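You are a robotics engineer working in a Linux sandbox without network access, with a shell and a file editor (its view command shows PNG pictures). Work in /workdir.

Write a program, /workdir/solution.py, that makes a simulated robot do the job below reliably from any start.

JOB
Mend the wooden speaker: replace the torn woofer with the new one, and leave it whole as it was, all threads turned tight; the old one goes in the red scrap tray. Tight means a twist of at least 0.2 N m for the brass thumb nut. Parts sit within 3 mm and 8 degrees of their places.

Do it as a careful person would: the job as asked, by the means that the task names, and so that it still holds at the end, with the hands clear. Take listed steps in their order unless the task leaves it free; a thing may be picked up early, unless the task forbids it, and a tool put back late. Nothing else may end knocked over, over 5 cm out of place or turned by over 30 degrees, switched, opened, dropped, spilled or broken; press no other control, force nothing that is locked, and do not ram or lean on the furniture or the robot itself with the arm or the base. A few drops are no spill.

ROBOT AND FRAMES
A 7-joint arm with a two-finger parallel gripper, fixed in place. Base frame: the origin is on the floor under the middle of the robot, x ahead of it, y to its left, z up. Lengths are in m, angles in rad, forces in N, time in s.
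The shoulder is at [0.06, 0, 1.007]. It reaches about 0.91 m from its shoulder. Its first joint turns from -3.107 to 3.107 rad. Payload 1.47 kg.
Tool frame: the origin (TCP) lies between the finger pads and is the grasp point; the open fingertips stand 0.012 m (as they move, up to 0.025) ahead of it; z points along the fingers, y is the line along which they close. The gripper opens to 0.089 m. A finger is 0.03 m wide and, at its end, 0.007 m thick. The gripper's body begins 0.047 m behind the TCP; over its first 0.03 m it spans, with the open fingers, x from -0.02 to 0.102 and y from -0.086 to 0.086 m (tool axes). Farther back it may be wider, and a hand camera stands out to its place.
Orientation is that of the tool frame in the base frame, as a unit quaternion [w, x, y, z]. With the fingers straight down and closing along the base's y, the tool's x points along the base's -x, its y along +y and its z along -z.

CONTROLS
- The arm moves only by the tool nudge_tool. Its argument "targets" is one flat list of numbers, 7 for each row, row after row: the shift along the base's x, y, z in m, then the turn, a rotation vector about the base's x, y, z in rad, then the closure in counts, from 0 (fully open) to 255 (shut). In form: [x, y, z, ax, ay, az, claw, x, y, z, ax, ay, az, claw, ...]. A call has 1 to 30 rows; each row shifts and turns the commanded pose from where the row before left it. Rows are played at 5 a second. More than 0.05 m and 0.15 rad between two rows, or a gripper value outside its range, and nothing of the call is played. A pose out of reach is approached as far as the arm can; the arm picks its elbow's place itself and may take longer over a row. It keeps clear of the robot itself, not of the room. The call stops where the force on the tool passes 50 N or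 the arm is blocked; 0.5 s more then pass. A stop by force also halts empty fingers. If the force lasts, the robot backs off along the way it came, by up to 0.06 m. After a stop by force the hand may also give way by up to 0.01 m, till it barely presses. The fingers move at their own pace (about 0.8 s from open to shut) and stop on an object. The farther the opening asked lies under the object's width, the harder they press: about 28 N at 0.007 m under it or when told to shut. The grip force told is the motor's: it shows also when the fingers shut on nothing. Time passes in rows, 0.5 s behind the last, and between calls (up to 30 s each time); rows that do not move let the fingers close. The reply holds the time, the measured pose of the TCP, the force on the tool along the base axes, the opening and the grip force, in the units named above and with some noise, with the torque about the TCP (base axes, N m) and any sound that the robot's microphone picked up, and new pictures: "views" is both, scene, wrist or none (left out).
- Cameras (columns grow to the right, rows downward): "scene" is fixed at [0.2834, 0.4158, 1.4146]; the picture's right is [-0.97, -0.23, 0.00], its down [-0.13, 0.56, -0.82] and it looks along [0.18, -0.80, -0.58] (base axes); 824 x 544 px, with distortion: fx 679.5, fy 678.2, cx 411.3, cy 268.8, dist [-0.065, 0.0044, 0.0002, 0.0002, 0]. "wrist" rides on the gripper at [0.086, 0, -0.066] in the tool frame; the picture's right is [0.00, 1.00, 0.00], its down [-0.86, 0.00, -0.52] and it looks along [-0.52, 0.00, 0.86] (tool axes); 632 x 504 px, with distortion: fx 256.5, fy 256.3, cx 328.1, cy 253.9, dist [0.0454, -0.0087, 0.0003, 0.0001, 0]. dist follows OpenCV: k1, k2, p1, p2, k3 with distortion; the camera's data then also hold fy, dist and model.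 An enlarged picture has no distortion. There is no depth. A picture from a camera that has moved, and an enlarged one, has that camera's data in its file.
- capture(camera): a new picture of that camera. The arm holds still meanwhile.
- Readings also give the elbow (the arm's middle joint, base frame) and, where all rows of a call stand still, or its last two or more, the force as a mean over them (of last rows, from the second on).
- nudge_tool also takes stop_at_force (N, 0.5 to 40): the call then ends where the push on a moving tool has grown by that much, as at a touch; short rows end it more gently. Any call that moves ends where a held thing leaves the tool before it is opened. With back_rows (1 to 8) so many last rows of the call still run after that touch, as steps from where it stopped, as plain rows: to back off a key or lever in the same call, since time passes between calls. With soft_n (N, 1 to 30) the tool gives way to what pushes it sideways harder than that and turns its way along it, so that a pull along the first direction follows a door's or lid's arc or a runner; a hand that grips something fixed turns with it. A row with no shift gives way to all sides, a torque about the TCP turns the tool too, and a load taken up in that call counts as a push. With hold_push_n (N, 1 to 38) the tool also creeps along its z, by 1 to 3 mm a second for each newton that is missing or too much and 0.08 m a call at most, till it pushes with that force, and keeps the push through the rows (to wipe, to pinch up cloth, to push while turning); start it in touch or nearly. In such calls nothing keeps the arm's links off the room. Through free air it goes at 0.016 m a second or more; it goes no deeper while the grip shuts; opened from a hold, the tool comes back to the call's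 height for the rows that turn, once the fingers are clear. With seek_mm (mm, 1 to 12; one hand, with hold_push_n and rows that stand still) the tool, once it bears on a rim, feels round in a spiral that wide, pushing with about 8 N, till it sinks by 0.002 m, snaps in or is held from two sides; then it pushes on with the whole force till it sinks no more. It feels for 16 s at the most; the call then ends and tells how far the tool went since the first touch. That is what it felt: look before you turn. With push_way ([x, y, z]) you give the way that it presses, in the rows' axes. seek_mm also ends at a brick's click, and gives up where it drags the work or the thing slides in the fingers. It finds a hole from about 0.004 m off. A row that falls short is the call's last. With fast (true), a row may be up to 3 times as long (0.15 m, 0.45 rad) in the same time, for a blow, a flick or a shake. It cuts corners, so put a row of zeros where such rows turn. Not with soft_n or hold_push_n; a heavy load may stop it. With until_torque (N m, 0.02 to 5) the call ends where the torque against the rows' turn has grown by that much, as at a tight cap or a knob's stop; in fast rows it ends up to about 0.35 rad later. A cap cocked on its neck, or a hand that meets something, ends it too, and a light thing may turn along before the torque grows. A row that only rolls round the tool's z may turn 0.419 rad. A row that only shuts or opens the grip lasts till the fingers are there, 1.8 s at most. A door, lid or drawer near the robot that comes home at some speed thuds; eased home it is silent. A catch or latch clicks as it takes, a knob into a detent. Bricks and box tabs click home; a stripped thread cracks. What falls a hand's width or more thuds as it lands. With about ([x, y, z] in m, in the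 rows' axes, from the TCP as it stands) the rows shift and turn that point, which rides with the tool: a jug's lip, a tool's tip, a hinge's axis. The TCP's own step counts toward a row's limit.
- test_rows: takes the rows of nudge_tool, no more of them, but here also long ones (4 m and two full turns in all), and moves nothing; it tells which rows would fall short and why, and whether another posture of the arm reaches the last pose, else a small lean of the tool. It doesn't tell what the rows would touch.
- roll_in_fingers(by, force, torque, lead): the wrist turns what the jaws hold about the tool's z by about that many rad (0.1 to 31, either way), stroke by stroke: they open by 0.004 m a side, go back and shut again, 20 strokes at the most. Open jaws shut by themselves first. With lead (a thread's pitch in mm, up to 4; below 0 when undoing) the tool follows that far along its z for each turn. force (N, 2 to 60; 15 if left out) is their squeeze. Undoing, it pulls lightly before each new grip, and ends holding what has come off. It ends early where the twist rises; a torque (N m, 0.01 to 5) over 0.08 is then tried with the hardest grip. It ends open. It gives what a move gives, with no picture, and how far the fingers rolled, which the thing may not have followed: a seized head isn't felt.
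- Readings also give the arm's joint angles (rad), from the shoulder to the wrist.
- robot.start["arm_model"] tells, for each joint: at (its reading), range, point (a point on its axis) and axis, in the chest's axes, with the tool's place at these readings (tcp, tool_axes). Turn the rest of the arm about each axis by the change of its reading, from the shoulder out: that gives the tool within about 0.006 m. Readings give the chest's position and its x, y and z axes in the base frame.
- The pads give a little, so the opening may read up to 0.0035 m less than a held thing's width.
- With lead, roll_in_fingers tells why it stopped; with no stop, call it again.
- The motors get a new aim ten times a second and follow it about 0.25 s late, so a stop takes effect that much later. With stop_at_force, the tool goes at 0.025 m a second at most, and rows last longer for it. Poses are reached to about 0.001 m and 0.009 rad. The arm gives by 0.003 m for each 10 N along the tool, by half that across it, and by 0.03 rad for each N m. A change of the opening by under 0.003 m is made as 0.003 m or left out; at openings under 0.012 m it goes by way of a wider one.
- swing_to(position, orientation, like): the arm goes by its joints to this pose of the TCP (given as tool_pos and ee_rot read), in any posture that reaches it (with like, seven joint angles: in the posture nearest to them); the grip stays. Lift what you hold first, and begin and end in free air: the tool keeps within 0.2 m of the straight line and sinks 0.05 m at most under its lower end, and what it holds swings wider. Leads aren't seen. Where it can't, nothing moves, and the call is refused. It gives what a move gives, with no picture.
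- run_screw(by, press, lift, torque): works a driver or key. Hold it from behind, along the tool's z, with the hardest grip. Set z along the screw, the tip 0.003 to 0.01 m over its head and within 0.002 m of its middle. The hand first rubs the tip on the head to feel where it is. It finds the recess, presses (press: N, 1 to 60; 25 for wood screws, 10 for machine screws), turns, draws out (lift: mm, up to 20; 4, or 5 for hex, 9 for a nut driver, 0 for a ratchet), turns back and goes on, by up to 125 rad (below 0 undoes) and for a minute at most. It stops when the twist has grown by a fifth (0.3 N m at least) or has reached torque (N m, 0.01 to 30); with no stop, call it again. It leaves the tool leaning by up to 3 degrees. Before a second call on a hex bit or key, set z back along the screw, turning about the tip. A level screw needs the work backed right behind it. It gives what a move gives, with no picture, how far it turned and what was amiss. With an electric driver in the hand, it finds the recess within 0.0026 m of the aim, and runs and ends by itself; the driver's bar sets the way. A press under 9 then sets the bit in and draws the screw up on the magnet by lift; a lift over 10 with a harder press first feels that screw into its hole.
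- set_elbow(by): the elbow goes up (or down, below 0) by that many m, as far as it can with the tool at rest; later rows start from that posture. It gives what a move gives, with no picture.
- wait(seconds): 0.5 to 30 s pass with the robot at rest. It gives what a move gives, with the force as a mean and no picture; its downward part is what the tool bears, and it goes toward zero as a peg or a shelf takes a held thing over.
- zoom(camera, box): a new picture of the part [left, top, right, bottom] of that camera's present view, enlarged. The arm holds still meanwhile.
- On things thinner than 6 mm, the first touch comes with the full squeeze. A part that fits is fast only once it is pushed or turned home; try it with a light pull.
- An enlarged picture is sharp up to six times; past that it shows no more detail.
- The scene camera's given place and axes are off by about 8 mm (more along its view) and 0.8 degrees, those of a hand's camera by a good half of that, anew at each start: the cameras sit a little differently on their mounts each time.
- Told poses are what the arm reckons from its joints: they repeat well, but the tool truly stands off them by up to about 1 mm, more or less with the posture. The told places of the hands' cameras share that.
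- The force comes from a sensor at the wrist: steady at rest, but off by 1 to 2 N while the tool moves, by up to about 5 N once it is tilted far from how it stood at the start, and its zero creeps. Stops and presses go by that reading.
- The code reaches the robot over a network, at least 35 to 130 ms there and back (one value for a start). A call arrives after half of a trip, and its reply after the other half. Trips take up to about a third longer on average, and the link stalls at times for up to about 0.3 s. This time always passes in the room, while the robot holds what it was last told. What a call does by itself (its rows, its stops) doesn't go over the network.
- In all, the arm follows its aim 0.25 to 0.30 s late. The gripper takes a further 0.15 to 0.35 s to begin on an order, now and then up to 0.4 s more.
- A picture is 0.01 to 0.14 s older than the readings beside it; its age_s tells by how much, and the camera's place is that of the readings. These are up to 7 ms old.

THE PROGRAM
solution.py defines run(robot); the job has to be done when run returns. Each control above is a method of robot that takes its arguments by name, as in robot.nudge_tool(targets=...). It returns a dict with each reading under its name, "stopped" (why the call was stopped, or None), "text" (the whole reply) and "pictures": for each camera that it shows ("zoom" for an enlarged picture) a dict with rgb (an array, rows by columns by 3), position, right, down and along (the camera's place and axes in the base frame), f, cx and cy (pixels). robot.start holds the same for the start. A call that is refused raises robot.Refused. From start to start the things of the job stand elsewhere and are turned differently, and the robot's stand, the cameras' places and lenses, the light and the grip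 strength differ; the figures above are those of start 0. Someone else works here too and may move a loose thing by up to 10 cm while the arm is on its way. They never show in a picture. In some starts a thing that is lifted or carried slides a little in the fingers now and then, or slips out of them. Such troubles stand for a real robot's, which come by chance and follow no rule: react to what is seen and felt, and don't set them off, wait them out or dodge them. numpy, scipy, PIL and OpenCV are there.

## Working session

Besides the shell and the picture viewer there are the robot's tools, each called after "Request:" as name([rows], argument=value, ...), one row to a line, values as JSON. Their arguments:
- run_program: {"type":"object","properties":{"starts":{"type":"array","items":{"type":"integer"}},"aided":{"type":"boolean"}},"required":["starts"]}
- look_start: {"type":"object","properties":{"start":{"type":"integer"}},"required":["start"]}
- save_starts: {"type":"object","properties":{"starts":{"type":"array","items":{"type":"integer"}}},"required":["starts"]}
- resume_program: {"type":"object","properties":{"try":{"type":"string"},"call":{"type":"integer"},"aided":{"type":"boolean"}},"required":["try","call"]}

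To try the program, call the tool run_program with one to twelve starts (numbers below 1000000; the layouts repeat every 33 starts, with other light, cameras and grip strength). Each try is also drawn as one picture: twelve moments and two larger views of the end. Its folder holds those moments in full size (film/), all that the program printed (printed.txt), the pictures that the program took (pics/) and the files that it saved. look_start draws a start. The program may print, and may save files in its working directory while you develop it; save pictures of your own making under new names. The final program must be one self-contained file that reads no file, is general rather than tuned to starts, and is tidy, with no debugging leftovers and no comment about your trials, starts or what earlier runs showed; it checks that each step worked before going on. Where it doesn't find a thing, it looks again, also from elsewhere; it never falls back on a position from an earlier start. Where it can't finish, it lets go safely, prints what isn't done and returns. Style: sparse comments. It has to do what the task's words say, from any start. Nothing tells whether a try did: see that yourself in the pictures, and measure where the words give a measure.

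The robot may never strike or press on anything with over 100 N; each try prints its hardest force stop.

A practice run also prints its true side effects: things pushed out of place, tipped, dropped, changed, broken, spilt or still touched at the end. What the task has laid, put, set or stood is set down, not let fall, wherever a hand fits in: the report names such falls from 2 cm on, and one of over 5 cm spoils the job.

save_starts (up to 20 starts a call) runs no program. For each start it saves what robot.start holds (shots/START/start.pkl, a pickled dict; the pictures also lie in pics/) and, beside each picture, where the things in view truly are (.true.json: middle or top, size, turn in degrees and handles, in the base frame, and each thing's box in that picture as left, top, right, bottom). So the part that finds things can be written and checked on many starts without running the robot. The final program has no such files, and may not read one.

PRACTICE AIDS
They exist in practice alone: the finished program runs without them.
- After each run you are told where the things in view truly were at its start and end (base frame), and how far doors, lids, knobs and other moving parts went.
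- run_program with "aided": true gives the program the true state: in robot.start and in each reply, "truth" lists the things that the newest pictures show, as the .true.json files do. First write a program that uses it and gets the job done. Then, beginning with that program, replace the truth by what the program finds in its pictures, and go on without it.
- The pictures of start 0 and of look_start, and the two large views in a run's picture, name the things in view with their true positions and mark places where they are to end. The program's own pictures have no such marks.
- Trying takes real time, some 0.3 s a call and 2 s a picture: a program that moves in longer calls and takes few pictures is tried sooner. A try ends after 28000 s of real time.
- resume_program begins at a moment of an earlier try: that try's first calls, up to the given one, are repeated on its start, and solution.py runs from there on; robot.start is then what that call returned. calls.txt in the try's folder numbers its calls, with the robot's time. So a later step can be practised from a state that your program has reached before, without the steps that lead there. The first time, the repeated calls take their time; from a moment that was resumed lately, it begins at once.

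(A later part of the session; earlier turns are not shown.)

```bash
cd /workdir && sed -n 400,790p src/g_job.py
```

```text
            arm.settle(tool, 0.6 * MM)
        elif not arm.is_at(tool, 1.5 * MM, 0.03):
            arm.move(start, 0.01)
            raise Retry(f"the fingers met something over the {part.name}")
        arm.grip(0)
        self.held, self.hold = part, inv(arm.tool) @ part.pose
        log('grasp', part.name, diff(tool, arm.tool), round(tilt_of(tool), 2), brief(arm))  #dbg
        if not self.holding():
            raise Retry(f"the fingers missed the {part.name}")
        if part not in self.fitted:
            centre = (0, 0, part.size[2] / 2) if part.small else part.grip
            self.hold = frame((0, -apply(self.hold, centre)[1], 0)) @ self.hold

    def lift(self, height):
        arm, part = self.arm, self.held
        freed = arm.rise(min(height, 0.012), 2 * MM) and self.holding()
        log('lift', brief(arm))  #dbg
        if freed and part in self.fitted:
            self.fitted.remove(part)
        if not (freed and (height < 0.014 or arm.rise(height - 0.012, 6 * MM)) and self.holding()):
            raise Retry(f"the {part.name} did not come along")

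    def check_hold(self):
        """Measures how the part sits in the fingers; tells by how much that has changed."""
        arm, part = self.arm, self.held
        if not self.holding():
            raise Retry(f"the {part.name} has slipped out of the fingers")
        old = part.pose = arm.tool @ self.hold
        view = self.look_at(part)
        sizes = (8 * MM, MM, 8 * MM, 0.03, 0.2, 0.1) if part.repeat else (6 * MM, 0.5 * MM, 6 * MM, 0, 0.15, 0)
        T, score = self.eye.track([view], part, old, sizes, arm.tool @ frame((0, 0, 0.015)))
        change = apart(part, old, T)
        log('hold', part.name, diff(old, T), round(score, 2), round(self.eye.score([view], part.shape, old), 2), truth(part, T))  #dbg
        if score < SEEN or not part.repeat and change < 1.5 * MM:
            return 0.0
        self.hold = inv(view.tool) @ T
        return change

    def is_fast(self):
        """Tries the gripped part with a light pull."""
        arm, bottom = self.arm, self.arm.tool
        arm.rise(4 * MM + 4 * GIVE, MM, stop_at_force=4)
        fast = self.holding() and arm.height < bottom[2, 3] + 3 * MM
        log('pull', fast, diff(bottom, arm.tool), brief(arm))  #dbg
        if fast:
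            arm.move(bottom)
        return fast

    def let_go(self):
        arm, part = self.arm, self.held
        if part not in self.fitted:
            T = arm.tool @ self.hold
            part.pose = level(*T[:2, 3], TABLE, yaw_of(T))
        arm.grip(self.opening)
        self.held = None
        arm.rise(0.03, 0.01)

    def set_down(self, goal, grip=None):
        """Sets the held part down by the given grip, or else as it is seen to sit in the fingers."""
        part, over = self.held, raised(goal, 0.04)
        self.go(over @ (inv(self.hold) if grip is None else grip))
        if grip is None:
            if self.check_hold() > 1.5 * MM:
                self.arm.settle(over @ inv(self.hold), MM)
            grip = inv(self.hold)
        short = self.lower(goal @ grip, 3.5)
        if not self.holding() or not -4 * MM < short < 6 * MM:
            raise Retry(f"the {part.name} did not come down where it should")
        self.let_go()
        part.pose = goal

    # ------------------------------------------------------------ parts that have gone astray

    def seek(self, part):
        """Finds a part wherever and however it lies: at its last place, else where pictures have changed."""
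        bench, last = self.bench, apply(part.pose, part.middle())
        span = 0.04 if part.small else 0.13
        found = [self.examine(part, last, span)]
        if found[0][1] < FOUND:
            chances = bench.chances(part, [(view, poses, self.revisit(view))
                                           for view, poses in self.memories[:5] + self.memories[5:][-2:]])
            merit = chances / (0.25 + np.linalg.norm((bench.grid - last)[..., :2], axis=2))
            keepmap(chances)  #dbg
            bonus = 0.2 * ndimage.maximum_filter(chances, 5) - 0.03
            for _ in range(16):
                rated = [(T, score + bonus[bench.cells(apply(T, part.middle()))]) for T, score in found if score]
                if best_of(rated)[1] > FOUND:
                    break
                place = bench.grid.reshape(-1, 3)[np.argmax(merit)]
                log('   try', place * 100, round(chances.ravel()[np.argmax(merit)], 2))  #dbg
                merit[abs(bench.grid - place).max(2) < 0.85 * span] = 0
                found.append(self.examine(part, place, span))
            found = rated
        T, score = best_of(found)
        log('sought', round(score, 2))  #dbg
        if score < SEEN:
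            raise Unfinished(f"the {part.name} was not found")
        axis = T[:3, 2]
        unspun = level(*T[:3, 3], np.arctan2(axis[1], axis[0])) @ frame(turn=(0, np.arccos(min(axis[2], 1)), 0))
        part.pose = unspun if part.small else part.least_turned(T, part.pose)

    def examine(self, part, place, span):
        """The best pose for a part round a place, and its score in a second set of pictures."""
        middles = rests = self.bench.resting_places(part, place, span + 0.01, self.random)
        place = np.array([*place[:2], self.bench.terrain(place, part) + part.middle()[2]])
        for _ in range(2):
            views = self.look_round(place, max(span, 0.04) + part.size[0])
            T, score = self.eye.scan(views, part, middles, self.random)
            log('examine', part.name, np.array(place) * 100, pp(T), T is not None and round(T[2, 2], 2), round(score, 2), truth(part, T))  #dbg
            if score < 0.2:
                return None, 0.0
            place, span = apply(T, part.middle()), 0.004 + 0.15 * part.size[0]
            if self.bench.taken(part, place) or np.linalg.norm(rests - place, axis=1).min() > span:
                return None, 0.0
            middles = place + self.random.uniform(-span, span, (3000, 3))
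        score += 0.07 * (gap(T, self.seat(part)) < 3 * MM and T[2, 2] > 0.97)
        return T, score - 0.08 * sum(np.linalg.norm(place - decoy) < 0.012 for decoy in self.decoys)

    def over_seat(self, part):
        """Counts a part as fitted if it has stayed on its seat or come back onto it."""
        off = inv(self.seat(part)) @ part.least_turned(part.pose, self.seat(part))
        if part.small and off[2, 2] > 0.97 and np.linalg.norm(off[:2, 3]) < 3 * MM:
            off = frame((0, 0, max(off[2, 3], 0)))
        play = min(3 * MM + 0.1 * part.mesh, part.size[0] / 3)
        if off[2, 3] < part.mesh and apart(part, off, frame((0, 0, off[2, 3]))) < play:
            self.set_on_cabinet(part, self.seat(part) @ off)
        elif part in self.fitted:
            self.fitted.remove(part)
        return part in self.fitted

    def rate_grips(self, part, choices):
        """Tool poses, widths and costs of grips on a part that lies anyhow: clear of things, and fit to stand it up."""
        grips, widths, bites = part.odd_grips(choices)
        tools, costs = part.pose @ grips, np.full(len(grips), np.inf)
        for width in set(widths):
            ok = (widths == width) & workable(tools, 0.04) & (tools[:, 2, 2] < -0.4)
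            costs[ok] = (part.landings(grips[ok])[1].min(0) + tilt_of(tools[ok]) + 12 * np.exp(-bites[ok] / 0.003)
                         + 2 * self.bench.clash(tools[ok], width + SLACK, self.things)
                         + 2 * self.bench.clash(tools[ok], width, self.bench.besides(part)))
        for tried in self.tried:
            costs += 4 * (np.linalg.norm((tools - tried)[:, :3, :3], axis=(1, 2)) < 0.5)
        return tools, widths, costs

    def odd_grip(self, part):
        choices = self.random.uniform(-1, 1, (20000, 6))
        for kept, spread in ((200, 0.1), (80, 0.06), (30, 0.03), (10, 0.015)):
            best = choices[np.argsort(self.rate_grips(part, choices)[2])[:kept]]
            steps = self.random.normal(0, spread, (3000 // kept, kept, 6)) * (0.5, 0.5, 4, 3, 3, 0)
            choices = np.clip(np.vstack([best, *(best + steps)]), -1, 1)
        tools, widths, costs = self.rate_grips(part, choices)
        best = np.argmin(costs)
        if costs[best] > 100:
            raise Unfinished(f"the {part.name} lies where the fingers cannot get at it")
        log('odd grip', pp(tools[best]), 'landing %.2f w %.4f bite %.1f cost %.1f' % (part.landings(inv(part.pose) @ tools[[best]])[1].min(), widths[best], part.odd_grips(choices[[best]])[2][0] * 1000, costs[best]), apply(inv(tools[best]) @ part.pose, part.middle()) * 1000, self.bench.clash(tools[[best]], widths[best] + SLACK, self.things), self.bench.clash(tools[[best]], widths[best], self.bench.besides(part)))  #dbg
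        return tools[best], widths[best]

    def stand_up(self, part):
        """Moves a part to a free spot, turned as far upright as the hand can; tells whether that is enough."""
        arm = self.arm
        tool, width = self.odd_grip(part)
        self.tried.append(tool)
        way = part.pose[:3, 2] if not part.small else np.array([0, 0, 1.0])
        way = way - tool[:3, 1] * (way @ tool[:3, 1])
        arm.set_claw(width + SLACK)
        self.go(frame(0.035 * way) @ tool)
        arm.settle(frame(0.035 * way) @ tool, 0.8 * MM)
        self.decoys.append(apply(part.pose, part.middle()))
        self.close_on(part, tool, width)
        if not arm.rise(0.03, 3 * MM, stop_at_force=9):
            self.let_go()
            raise Retry(f"the {part.name} is caught")
        self.tried, self.decoys = [], []
        return self.lay_aside(part)

    def stands_free(self, part):
        bench = self.bench
        grip, pose, _ = self.choose_grip(part, [self.seat(part)], part.mesh + 0.02)
        return (grip is not None and not bench.reserved(part, 0.04)[bench.cells(pose[:3, 3])]
                and bench.clash(np.array([pose @ grip]), part.opening + 0.01, bench.besides(part))[0] < 0.5)

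    def retrieve(self, part, move):
        """Sees to it that a part is on its seat, or else stands free on the bench; if asked, on another spot."""
        for _ in range(6):
            self.seek(part)
            if self.over_seat(part):
                return
            if part.pose[2, 2] > (0.99 if part.small else 0.999) and part.pose[2, 3] < TABLE + 3 * MM:
                part.pose = level(*part.pose[:2, 3], TABLE, yaw_of(part.pose))
                if not part.small or not move and self.stands_free(part):
                    return
            guard = self.guard
            if part.small and footprint(guard, guard.pose, part.pose[:3, 3], 0.01) and part.pose[2, 3] < TABLE + 0.03:
                self.fetch(guard)
                self.lay_aside(guard)
            elif self.stand_up(part):
                return
        raise Retry(f"the {part.name} does not stay upright")

    # ------------------------------------------------------------ threads

    def spin(self, nut, way, turns, **options):
        """Turns the gripped nut stroke by stroke, following its thread; way 1 undoes."""
        arm, angle = self.arm, 2 * np.pi * turns
        floor = self.seat(nut)[2, 3] + nut.grip[2] - MM
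        while angle > ROLL_STEP:
            if ROLL_STOP + way * arm.joints[6] < min(angle, 2.0):
                arm.set_claw(nut.opening)
                count = int((ROLL_STOP - way * arm.joints[6]) / ROLL_STEP)
                arm.play([np.zeros(6)] * 3 + [(0, 0, 0, 0, 0, -way * ROLL_STEP)] * count)
                arm.grip(0)
            if not self.holding():
                raise Retry("the fingers lost a thumb nut")
            before = arm.joints[6]
            climb = way * ROLL_STEP * PITCH / (2 * np.pi) * (way > 0 or arm.height > floor)
            count = int(min(ROLL_STOP + way * before, angle) / ROLL_STEP)
            arm.play([(0, 0, climb, 0, 0, way * ROLL_STEP)] * count, **options)
            log('   stroke', count, arm.tool[:3, 3] * 1000, brief(arm))  #dbg
            turned = way * (before - arm.joints[6])
            if arm.stopped or turned < 0.1:
                return
            angle -= turned

    def unscrew(self, nut):
        for turns in (THREAD_TURNS + 0.7 - nut.off[2, 3] / PITCH, 1.5, 1.5, 3):
            self.spin(nut, 1, turns)
            if not self.is_fast():
                return
        raise Retry("a thumb nut does not come off")

    def run_down(self, nut):
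        """Starts the nut on its thread and leaves it a turn short of the ring."""
        arm = self.arm
        axis = self.seat(nut)[:3, 3]
        if np.linalg.norm(arm.tool[:2, 3] - axis[:2]) > 1.3 * MM or tilt_of(arm.tool) > 0.03:
            arm.grip(nut.opening)
            arm.settle(hand(axis + (0, 0, THREAD_TURNS * PITCH + nut.grip[2]), heading(arm.tool)))
            arm.grip(0)
        self.spin(nut, -1, THREAD_TURNS - 1, until_torque=0.15)
        if not self.is_fast():
            raise Retry("a thumb nut did not take its thread")

    def tighten(self, nut):
        arm = self.arm
        if nut not in self.fitted or nut.off[2, 3] > 3 * MM:
            self.put_on(nut)
        self.grasp(nut, self.seat_grip(nut))
        for _ in range(3):
            arm.read(arm.robot.roll_in_fingers(by=12, lead=PITCH / MM, force=30, torque=TWIST))
            log('tighten', arm.tool[:3, 3] * 1000, brief(arm))  #dbg
            if "torque asked" in arm.stopped:
                self.let_go()
                return self.inspect(nut)
            arm.settle(hand(self.seat(nut)[:3, 3] + nut.grip, heading(arm.tool)))
            arm.grip(0)
            if not self.is_fast():
                break
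        raise Retry("a thumb nut does not come tight")

    # ------------------------------------------------------------ taking apart

    def pull_out(self, part, grip):
        self.grasp(part, grip)
        if part in self.nuts:
            self.unscrew(part)
        self.lift(max(0.005, (self.seat(part) @ grip)[2, 3] + part.mesh + 0.01 - self.arm.height)
                  if part in self.fitted else 0.02)

    def take_off(self, part):
        if part not in self.fitted:
            return self.locate(part)
        self.locate(self.cabinet, heading(part.pose @ self.seat_grip(part)))
        self.pull_out(part, self.seat_grip(part))
        self.lay_aside(part)

    def scrap(self, part):
        tray = self.tray
        self.locate(tray)
        goals = [T @ level(-0.0165, 0, TRAY_FLOOR) for T in tray.alike(tray.pose)]
        self.locate(self.cabinet if part in self.fitted else part)
        grip, pose, goal = self.choose_grip(part, goals, 0.04)
        if grip is None:
            raise Unfinished("the scrap tray is out of reach")
        part.pose = pose
        self.pull_out(part, grip)
        self.set_down(goal)
        self.locate(part)
        self.locate(tray)
        if not footprint(tray, tray.pose, part.pose[:3, 3], -0.03):
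            raise Retry(f"the {part.name} is not in the tray")

    # ------------------------------------------------------------ putting together

    def fetch(self, part):
        """Takes a part in a grip that suits its place; one that is too far for that is brought nearer first."""
        for _ in range(3):
            grip, pose, _ = self.choose_grip(part, [self.seat(part)], part.mesh + 0.02)
            self.locate(part, None if grip is None else heading(pose @ grip))
            grip, pose, _ = self.choose_grip(part, [self.seat(part)], part.mesh + 0.02)
            suits = grip is not None and tilt_of(grip) < tilt_of(self.seat_grip(part)) + 0.06
            if not suits:
                other, other_pose, _ = self.choose_grip(part)
                if other is not None and self.free_spot(part, other, other_pose @ other) is not None:
                    grip, pose = other, other_pose
                else:
                    suits = True
            if grip is None:
                break
            part.pose = pose
            self.grasp(part, grip)
            self.lift(0.02)
            if suits:
                return
            self.lay_aside(part)
        raise Unfinished(f"the {part.name} is out of reach")

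    def hover(self, part, seat):
        """Holds the part just over its posts, studs or sockets, as it truly sits in the fingers."""
        for _ in range(3):
            self.arm.settle(raised(seat, part.mesh + 0.008) @ inv(self.hold), 0.8 * MM)
            if self.check_hold() < 1.5 * MM:
                break
        self.arm.settle(raised(seat, part.mesh + 0.003) @ inv(self.hold))

    def press(self, part, home):
        """Pushes a part home; tells whether it got there."""
        if not part.snaps:
            return -3 * MM < self.lower(home, part.push) < 2 * MM
        self.arm.heard = ""
        for force in (part.push, part.push + 8):
            self.lower(home, force)
            if "snap" in self.arm.heard:
                return True
        return self.arm.height < home[2, 3] + MM and self.is_fast()

    def insert(self, part):
        arm = self.arm
        stop = THREAD_TURNS * PITCH * (part in self.nuts)
        self.go(raised(self.seat(part), part.mesh + 0.01) @ inv(self.hold))
        for shift in [(0, 0, 0)] * 2 + list(circle(0, 0, 0, 1.3 * MM, 5)[:, :3]):
            seat = self.seat(part) @ frame(shift)
            self.hover(part, seat)
            home = raised(seat, stop) @ inv(self.hold)
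            short = self.lower(home, 4)
            seated = short < part.mesh - 3 * MM and self.press(part, home) if part.push else abs(short) < 2.5 * MM
            if not self.holding():
                raise Retry(f"the {part.name} has slipped out of the fingers")
            if seated:
                return
            arm.rise(home[2, 3] - stop + part.mesh + 0.008 - arm.height, 3 * MM)
        raise Retry(f"the {part.name} does not go into its place")

    def sits(self, part, views):
        seat = self.seat(part)
        sizes = (3 * MM, 3 * MM, 8 * MM, 0.08, 0.08, 0.05) if part.repeat else (1.5 * MM, 1.5 * MM, 0.012, 0, 0, 0)
        T, _ = self.eye.track(views, part, seat, sizes)
        log('inspect', part.name, diff(seat, T), round(self.eye.rating(views, part, T), 2), round(apart(part, seat, T) * 1000, 1), truth(part, T))  #dbg
        return self.eye.rating(views, part, T) > FOUND and apart(part, seat, T) < 2.6 * MM

    def inspect(self, part):
        """Looks whether a part that was just let go of is in its seat; in doubt, from more sides."""
        self.set_on_cabinet(part, self.seat(part))
        if not self.sits(part, [self.look_at(part)]):
            self.locate(self.cabinet)
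            if not self.sits(part, self.look_round(part.pose[:3, 3], part.size[0])):
                raise Retry(f"the {part.name} does not sit right")

    def put_on(self, part):
        self.locate(self.cabinet)
        if part in self.fitted:
            self.pull_out(part, self.seat_grip(part))
        else:
            self.fetch(part)
        self.insert(part)
        self.set_on_cabinet(part, self.seat(part))
        if part in self.nuts:
            self.run_down(part)
        self.let_go()
        self.inspect(part)


def run(robot):
    job = Job(robot)
    steps = job.steps()
    try:
        while steps:
            job.attempt(*steps[0])
            steps.pop(0)
    except (Unfinished, robot.Refused) as trouble:
        print(f"Stopped: {trouble}. Not done:",
              ", ".join(f"{step.__name__.replace('_', ' ')} the {part.name}" for step, part in steps))
    job.withdraw()
```

```bash
cd /workdir && cat src/z_dev.py build.sh bm.py br.py t37.py t33.py
```

```text
import pickle, traceback, time
np.set_printoptions(precision=2, suppress=True, linewidth=200)
DEV = dict(calls=0, t=0.0, truth=None, views=[], n=0)
RESUME = None
STOP = None
DROPS = 0
def log(*a):
    with open('log.txt', 'a') as f: print('%4d %5.0f' % (DEV['calls'], DEV['t']), *a, file=f)
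def pp(T):
    return 'none' if T is None else '(%.4f %.4f %.4f y%.1f t%.1f)' % (*T[:3, 3], np.degrees(yaw_of(T)), np.degrees(tilt_of(T)))
def diff(A, B):
    if A is None or B is None: return 'none'
    D = inv(A) @ B
    return '[%.2f %.2f %.2f mm | %.1f %.1f %.1f deg]' % (*D[:3, 3] * 1000, *np.degrees(turn_of(D)))
def brief(arm):
    skip = ('tool_pos','ee_rot','joint angles','elbow','chest','joints allow','t:','ft_force','torque:','gripper_width','finger_force','mean force')
    txt = ' | '.join(l for l in arm.text.split('\n') if not l.startswith(skip))
    txt = txt.replace('the force on the tool changed by as much as was asked; the commanded pose now lies on the row\'s line, as far along as the tool got', 'FORCE')
    return 'w%.4f F%s T%s j7 %.2f %s' % (arm.opening, arm.force, arm.torque, arm.joints[6], txt + (' J%s' % arm.joints if tilt_of(arm.tool) > .85 else ''))
def truth(part, T):
    key = {'new woofer': 'woofer', 'cabinet': 'speaker cabinet', 'scrap tray': 'red scrap tray', 'red cap': 'red terminal cap', 'black cap': 'black terminal cap', 'thumb nut': 'brass thumb nut'}.get(part.name, part.name)
    L = [x for x in DEV['truth'] or [] if x['name'] == key and 'centre' in x]
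    if not L or T is None: return ''
    c = apply(T, (0.0165 if 'woofer' in key else 0, 0, part.size[2] / 2))
    x = min(L, key=lambda x: np.linalg.norm(c - x['centre']))
    return 'true-est %s yaw %.1f tilt %s' % ((x['centre'] - c) * 1000, np.degrees(wrap(np.radians(x['yaw']) - yaw_of(T))), x['tilt'])
def keep(reply, arm, mount):
    P = dict(next(iter(reply['pictures'].values())))
    P['rgb'] = cv2.imencode('.png', np.ascontiguousarray(P['rgb'], np.uint8))[1]
    job = DEV.get('job')
    P.update(tool=arm.tool, opening=arm.opening, mount=mount, call=DEV['calls'], truth=reply.get('truth'),
             held=job.held and job.held.name, hold=job.hold, cabinet=job.cabinet.pose)
    with open('views.pkl', 'ab') as f: pickle.dump(P, f)
def keepmap(chances):
    cv2.imwrite('chances%04d.png' % DEV['calls'], np.uint8(np.clip(chances[::-1] * 255, 0, 255)))
def inject(job, rng):
    plain = Arm.travel
    def travel(arm, T, cruise, pace):
        if not (DEV.get('drop') and job.held): return plain(arm, T, cruise, pace)
        DEV['drop'] = False
        rows, last = [], arm.tool
        for pose, step in [(P, 0.045) for P in arm.route(T, cruise, pace)] + [(T, 0.02)]:
            for P in straight(last, pose, step):
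                rows.append([*(P[:3, 3] - last[:3, 3]), *turn_of(P @ inv(last))]); last = P
        rows = [[0] * 6] * 2 + rows[:27]
        k = int(rng.integers(3, max(4, min(16, len(rows) - 2))))
        wide = 255 * (1 - (job.width + 0.008) / FULL_OPENING)
        arm.read(arm.robot.nudge_tool(targets=[float(v) for i, r in enumerate(rows[:k + 3]) for v in (*r, 255 if i < k else wide)]))
        arm.rest(1); arm.grip(0)
        log('DROP', job.held.name, k, len(rows), arm.tool[:3, 3] * 100)
        return False
    Arm.travel = travel
class Proxy:
    def __init__(s, robot): s.r = robot; s.start = robot.start; s.Refused = robot.Refused
    def __getattr__(s, name):
        def call(**k):
            DEV['calls'] += 1
            r = getattr(s.r, name)(**k)
            if 't' in r: DEV['t'] = r['t']
            if r.get('truth'): DEV['truth'] = r['truth']
            st = r.get('stopped') or ''
            heard = [l for l in r['text'].split('\n') if 'heard' in l]
            if heard or (st and 'as much as was asked' not in st): log('   !', name, st[:150], *heard)
            return r
        return call
def parts_of(job): return [job.cabinet, job.tray, job.torn, job.woofer, job.ring, job.guard, *job.nuts, *job.caps]
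def save_state(job, k):
    P = parts_of(job)
    S = dict(parts=[(p.pose, p.spot) for p in P], fitted=[P.index(p) for p in job.fitted], mount=job.eye.mount, claw=job.arm.claw,
             bench={a: b for a, b in job.bench.__dict__.items() if a not in ('things', 'grid', 'eye', 'cabinet', 'tray')} if job.bench else None, calls=DEV['calls'], start=job.arm.robot.start)
    pickle.dump(S, open('state%02d.pkl' % k, 'wb'))
def load_state(robot, path):
    S = pickle.load(open(path, 'rb'))
    robot.start = S['start']; job = Job(robot); P = parts_of(job)
    for p, (pose, spot) in zip(P, S['parts']): p.pose, p.spot = pose, spot
    job.fitted = [P[i] for i in S['fitted']]; job.eye.mount = S['mount']; job.arm.claw = S['claw']
    job.bench = Bench.__new__(Bench); job.bench.__dict__.update(S['bench']); job.bench.things, job.bench.eye, job.bench.cabinet, job.bench.tray = job.things, job.eye, job.cabinet, job.tray
    job.bench.grid = job.eye.top_view(job.eye.lens, job.eye.lens.rgb, np.array([*SHOULDER[:2], TABLE]), 0.95, CELL)[0]
    DEV['calls'] = S['calls']; job.arm.rest()
    return job
def run(robot):
    robot = Proxy(robot)
    first = 0
    if RESUME: first = RESUME[1]; job = load_state(robot, '/workdir/runs/%s/state%02d.pkl' % RESUME)
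    else: job = Job(robot)
    DEV['job'] = job
    rng = np.random.default_rng(int(robot.start['pictures']['wrist']['rgb'].astype(int).sum())); inject(job, rng)
    steps = [1, 2, 3, 4, 5, 6, 7, 8, 9, 10, 11, 15, 16, 17]; w = np.array([1, 1, 1, 3, 3, 1, 1, 1, 1, 2, 2, 1, 1, 1.0])
    drops = rng.choice(steps, DROPS, replace=False, p=w / w.sum()) if isinstance(DROPS, int) else DROPS
    try:
        for k, (step, *parts) in enumerate(job.steps()):
            if k < first: continue
            if k: save_state(job, k)
            if STOP is not None and k >= STOP: break
            DEV['drop'] = k in drops
            log('== step', k, step.__name__, *[p.name for p in parts])
            (job.attempt(step, *parts) if hasattr(job, 'attempt') else step(*parts))
        log('== end'); print('done')
    except Exception as e:
        log(traceback.format_exc()); print('FAILED', repr(e))
    if hasattr(job, 'withdraw') and STOP is None: job.withdraw()
#!/bin/bash
# build.sh final | dev [STOP] [run_folder step]
cd /workdir
if [ "$1" = final ]; then cat src/[a-y]_*.py | grep -v '#dbg$' > solution.py
else cat src/[a-z]_*.py > solution.py
  [ -n "$2" ] && sed -i "s/^STOP = None/STOP = $2/" solution.py
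  [ -n "$3" ] && sed -i "s/^RESUME = None/RESUME = ('$3', $4)/" solution.py
fi
python -m py_compile solution.py && wc -l solution.py
import sys,os
os.environ['OMP_NUM_THREADS']=os.environ['OPENBLAS_NUM_THREADS']='1'
from dv import *
cv2.setNumThreads(1)
E=pickle.load(open('ds/index.pkl','rb'))
def oldscore(e):
    import re
    m=re.search(r'\) (\S+) (\S+)',e['old']); return float(m[2]) if m else 0.
def oldok(e):
    import re
    m=re.search(r'true-est \[(.*?)\]',e['old']); return bool(m) and np.linalg.norm(np.array(m[1].split(),float))<(3 if 'cap' in e['name'] or 'nut' in e['name'] else 6)
def setup(e):
    job=state(e['run'],e['k']); part=job.steps()[e['k']][1]
    V=[mkview(P) for P in pickle.load(open(f"ds/{e['run']}_{e['call']}.pkl",'rb'))]
    job.place_cabinet(V[-1].P['cabinet']); job.bench.heights=job.bench.heights*0
    return job,part,[job.bench.shade(v,part) for v in V]
def centre(part,T): return apply(T,(0.0165 if 'woofer' in part.name else 0,0,part.size[2]/2))
def one(e):
    t0=time.time(); job,part,V=setup(e); t1=time.time()
    span=.04 if part.small else .13
    mid=job.bench.resting_places(part,e['place'],span+.01,job.random)
    whole=part if part.sides is None else replace(part,shape=part.sides)
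    T,s=job.eye.confirm(V,whole,job.eye.scan(V,whole,mid,job.bench.besides(part),job.random))
    err=np.linalg.norm(centre(part,T)-e['true'][0])*1000 if T is not None and e['true'] else 999
    tilt=np.degrees(np.arccos(T[2,2])) if T is not None else 0
    line='%s %4d %-11s pos%d old %s %.2f | new %s %.2f err %.1f tilt %.0f/%s z %.3f  %.0f+%.0fs'%(e['run'],e['call'],e['name'],e['pos'],'ok ' if oldok(e) else '-- ',oldscore(e),'ok ' if err<(3 if part.small else 6) else '-- ',s,err,tilt,e['true'] and e['true'][1],e['true'][0][2] if e['true'] else 0,t1-t0,time.time()-t1)
    pickle.dump((T,s,err),open(f"ds/fit_{e['run']}_{e['call']}.pkl",'wb'))
    return line
def pick(which):
    r=np.random.default_rng(1); P=[e for e in E if e['pos']]; N=[e for e in E if not e['pos']]
    if which=='hard':
        seen={}; 
        for e in P:
            if not oldok(e) or oldscore(e)<.42: seen.setdefault((e['run'],e['k']),[]).append(e)
        return [e for L in seen.values() for e in L[:4]]
    if which=='easy':
        L=[e for e in P if oldok(e) and oldscore(e)>=.42]; return [L[i] for i in sorted(r.choice(len(L),50,replace=False))]
    if which=='neg':
        seen={}
        for e in sorted(N,key=lambda e:-oldscore(e)): seen.setdefault((e['run'],e['k']),[]).append(e)
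        return [e for L in seen.values() for e in L[:2]]
    if which=='big': return [e for e in pick('hard') if 'cap' not in e['name'] and 'nut' not in e['name']]
    return [e for e in E if which in '%s_%d '%(e['run'],e['call'])]
if __name__=='__main__':
    from multiprocessing import Pool
    L=[e for w in sys.argv[1:] for e in pick(w)]; print(len(L),flush=True)
    with Pool(2) as p:
        for l in p.imap(one,L): print(l,flush=True)
from bm import *
def comp(job,V,shape,T):
    def best(shifts):
        shifts = frames(np.pad(shifts, ((0, 0), (0, 4))))
        t = [v.match(shape, shifts @ job.eye.into(v, T)) for v in V]
        return np.divide(*sum(one[:, np.argmax(np.divide(*one))] for one in t))
    return best(np.mgrid[-5:6, -5:6].reshape(2, -1).T * 0.2 * MM), best(circle(0, 0, 0, 3 * MM, 32)[:, :2])
out=[]
for e in E:
    f=f"ds/fit_{e['run']}_{e['call']}.pkl"
    if 'nut' not in e['name'] or not os.path.exists(f): continue
    T,s,err=pickle.load(open(f,'rb'))
    if T is None: continue
    job,part,V=setup(e); S=part.sides
    out.append((err<4,s,*comp(job,V,S,T),*comp(job,V,S[:-40],T),*comp(job,V,S[-40:],T),np.degrees(np.arccos(T[2,2])),e['run']+'_%d'%e['call']))
for o in sorted(out): print(o[0],' '.join('%.2f'%x for x in o[1:-1]),o[-1])
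from t35 import *
import dv
L=[]
def att(xyz,tilt,az): return level(*xyz,az)@frame(turn=(0,tilt,0))
def case(run,k,name,call=None):
    job=state(run,k); job.bench.heights=rebuilt(run)[0].bench.heights
    part={'red':job.caps[0],'black':job.caps[1],'nut0':job.nuts[0],'nut1':job.nuts[1],'ring':job.ring,'torn':job.torn,'guard':job.guard}[name]
    if part in job.fitted: job.fitted.remove(part)
    return job,part
def report(tag,job,part):
    t0=time.time()
    try: tool,w=job.odd_grip(part)
    except Unfinished as e: print(tag,e); return
    B=job.bench; H=inv(tool)@part.pose
    under,price=part.landings(inv(H)[None])
    print(tag,'tilt %.2f roll %.2f w %.3f land %.1f'%(tilt_of(tool),roll_of(tool),w,price.min()),'mid',np.round(apply(H,part.middle())*1000,1),'clash %.1f %.1f'%(B.clash(tool[None],w+SLACK,job.things)[0],B.clash(tool[None],w,B.besides(part))[0]),'%.1fs'%(time.time()-t0),flush=True)
def toward(job,part,foot,tilt,sign=1):
    d=apply(job.cabinet.pose,(BORE,0,0))-foot; part.pose=att(foot,tilt,np.arctan2(sign*d[1],sign*d[0]))
if __name__=='__main__':
    job,p=case('030_start55',2,'red'); toward(job,p,np.array((.3274,.3664,.8134)),.28,-1); report('55 cone up out',job,p)
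    toward(job,p,np.array((.3274,.3664,.8134)),.28,1); report('55 cone up in',job,p)
    job,p=case('030_start59',2,'red'); d=np.array((.643,.0665,.8217))-(.6484,.0705,.8278); p.pose=att((.6484,.0705,.8278),2.25,np.arctan2(d[1],d[0])); report('59 cone lying',job,p)
    job,p=case('030_start60',11,'nut1'); d=np.array((.6107,-.0232))-(.6147,-.0146); p.pose=att((.6147,-.0146,.8205),1.42,np.arctan2(d[1],d[0])); report('60 nut on edge',job,p)
    job,p=case('030_start48',4,'nut0'); p.pose=att((.6788,.0891,.7541),np.pi,0); report('48 nut by wall down',job,p)
    p.pose=att((.6788,.0891,.74),0,0); report('48 nut by wall up',job,p)
    job,p=case('030_start116',16,'black'); p.pose=att((.5798,.5745,.748),np.pi/2,np.arctan2(.5668-.5745,.5846-.5798)); report('116 far cap',job,p)
    job,p=case('030_start62',9,'ring'); p.pose=level(.6451,.1262,.8132,np.radians(-41.5))@frame(turn=(-np.radians(66.5),0,0)); report('62 ring',job,p)
    job,p=case('030_start62',7,'torn'); p.pose=att((.5726,.1898,.7549),.51,1.7)@level(0,0,0,-1.7-.78); report('62 woofer',job,p)
    job,p=case('030_start60',1,'guard'); p.pose=att((.6082,.0094,.8035),.38,1.9)@level(0,0,0,-1.9-.6); report('60 guard',job,p)
    job,p=case('028_start48',3,'black')
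    for part in (p,job.nuts[1]):
      if part in job.fitted: job.fitted.remove(part)
      old=part.pose; xy=(.5,.42)
      for name,T in (('up',level(*xy,TABLE)),('side',level(*xy,TABLE+part.size[0],1.)@frame(turn=(0,np.pi/2,0))@frame(-part.middle())),('down',level(*xy,TABLE+part.size[2])@frame(turn=(0,np.pi,0)))):
        part.pose=T; report('open '+part.name+name,job,part)
      part.pose=old
from t35 import *
import time
# odd grips and landings for small parts in every attitude, on a roomy and on a tight bench
for run,k,xy in (('028_start48',3,(.125,.61)),('028_start116',16,(.667,.341)),('028_start116',11,(.667,.341))):
  job=state(run,k); job.bench.heights=rebuilt(run)[0].bench.heights
  for part in (job.caps[1],job.nuts[1]):
    if part in job.fitted: job.fitted.remove(part)
    old=part.pose
    for name,T in (('up',level(*xy,TABLE)),('side',level(*xy,TABLE+part.size[0],1.)@frame(turn=(0,np.pi/2,0))@frame(-part.middle())),('down',level(*xy,TABLE+part.size[2])@frame(turn=(0,np.pi,0)))):
        part.pose=T; t0=time.time(); tool,w=job.odd_grip(part); t1=time.time()
        job.arm.tool=raised(tool,.03); job.held=part; job.hold=inv(tool)@T; job.width=w
        got=[]; job.set_down=lambda spot,grip: got.append((spot,grip))
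        sp=part.spot; stands=job.lay_aside(part); part.spot=sp
        spot,grip=got[0]; grip=inv(job.hold) if grip is None else grip; P=spot@grip@job.hold
        print(run,part.name,name,'pick tilt %.2f w %.3f'%(tilt_of(tool),w),np.round(apply(job.hold,part.middle())*1000,1),'| put lean %.2f askew %.2f fall %.1f'%(tilt_of(grip),np.arccos(min(P[2,2],1)),(apply(P,part.sides[:,:3])[:,2].min()-TABLE)*1000),stands,spot[:2,3],'%.1f %.1f s'%(t1-t0,time.time()-t1))
    part.pose=old
```

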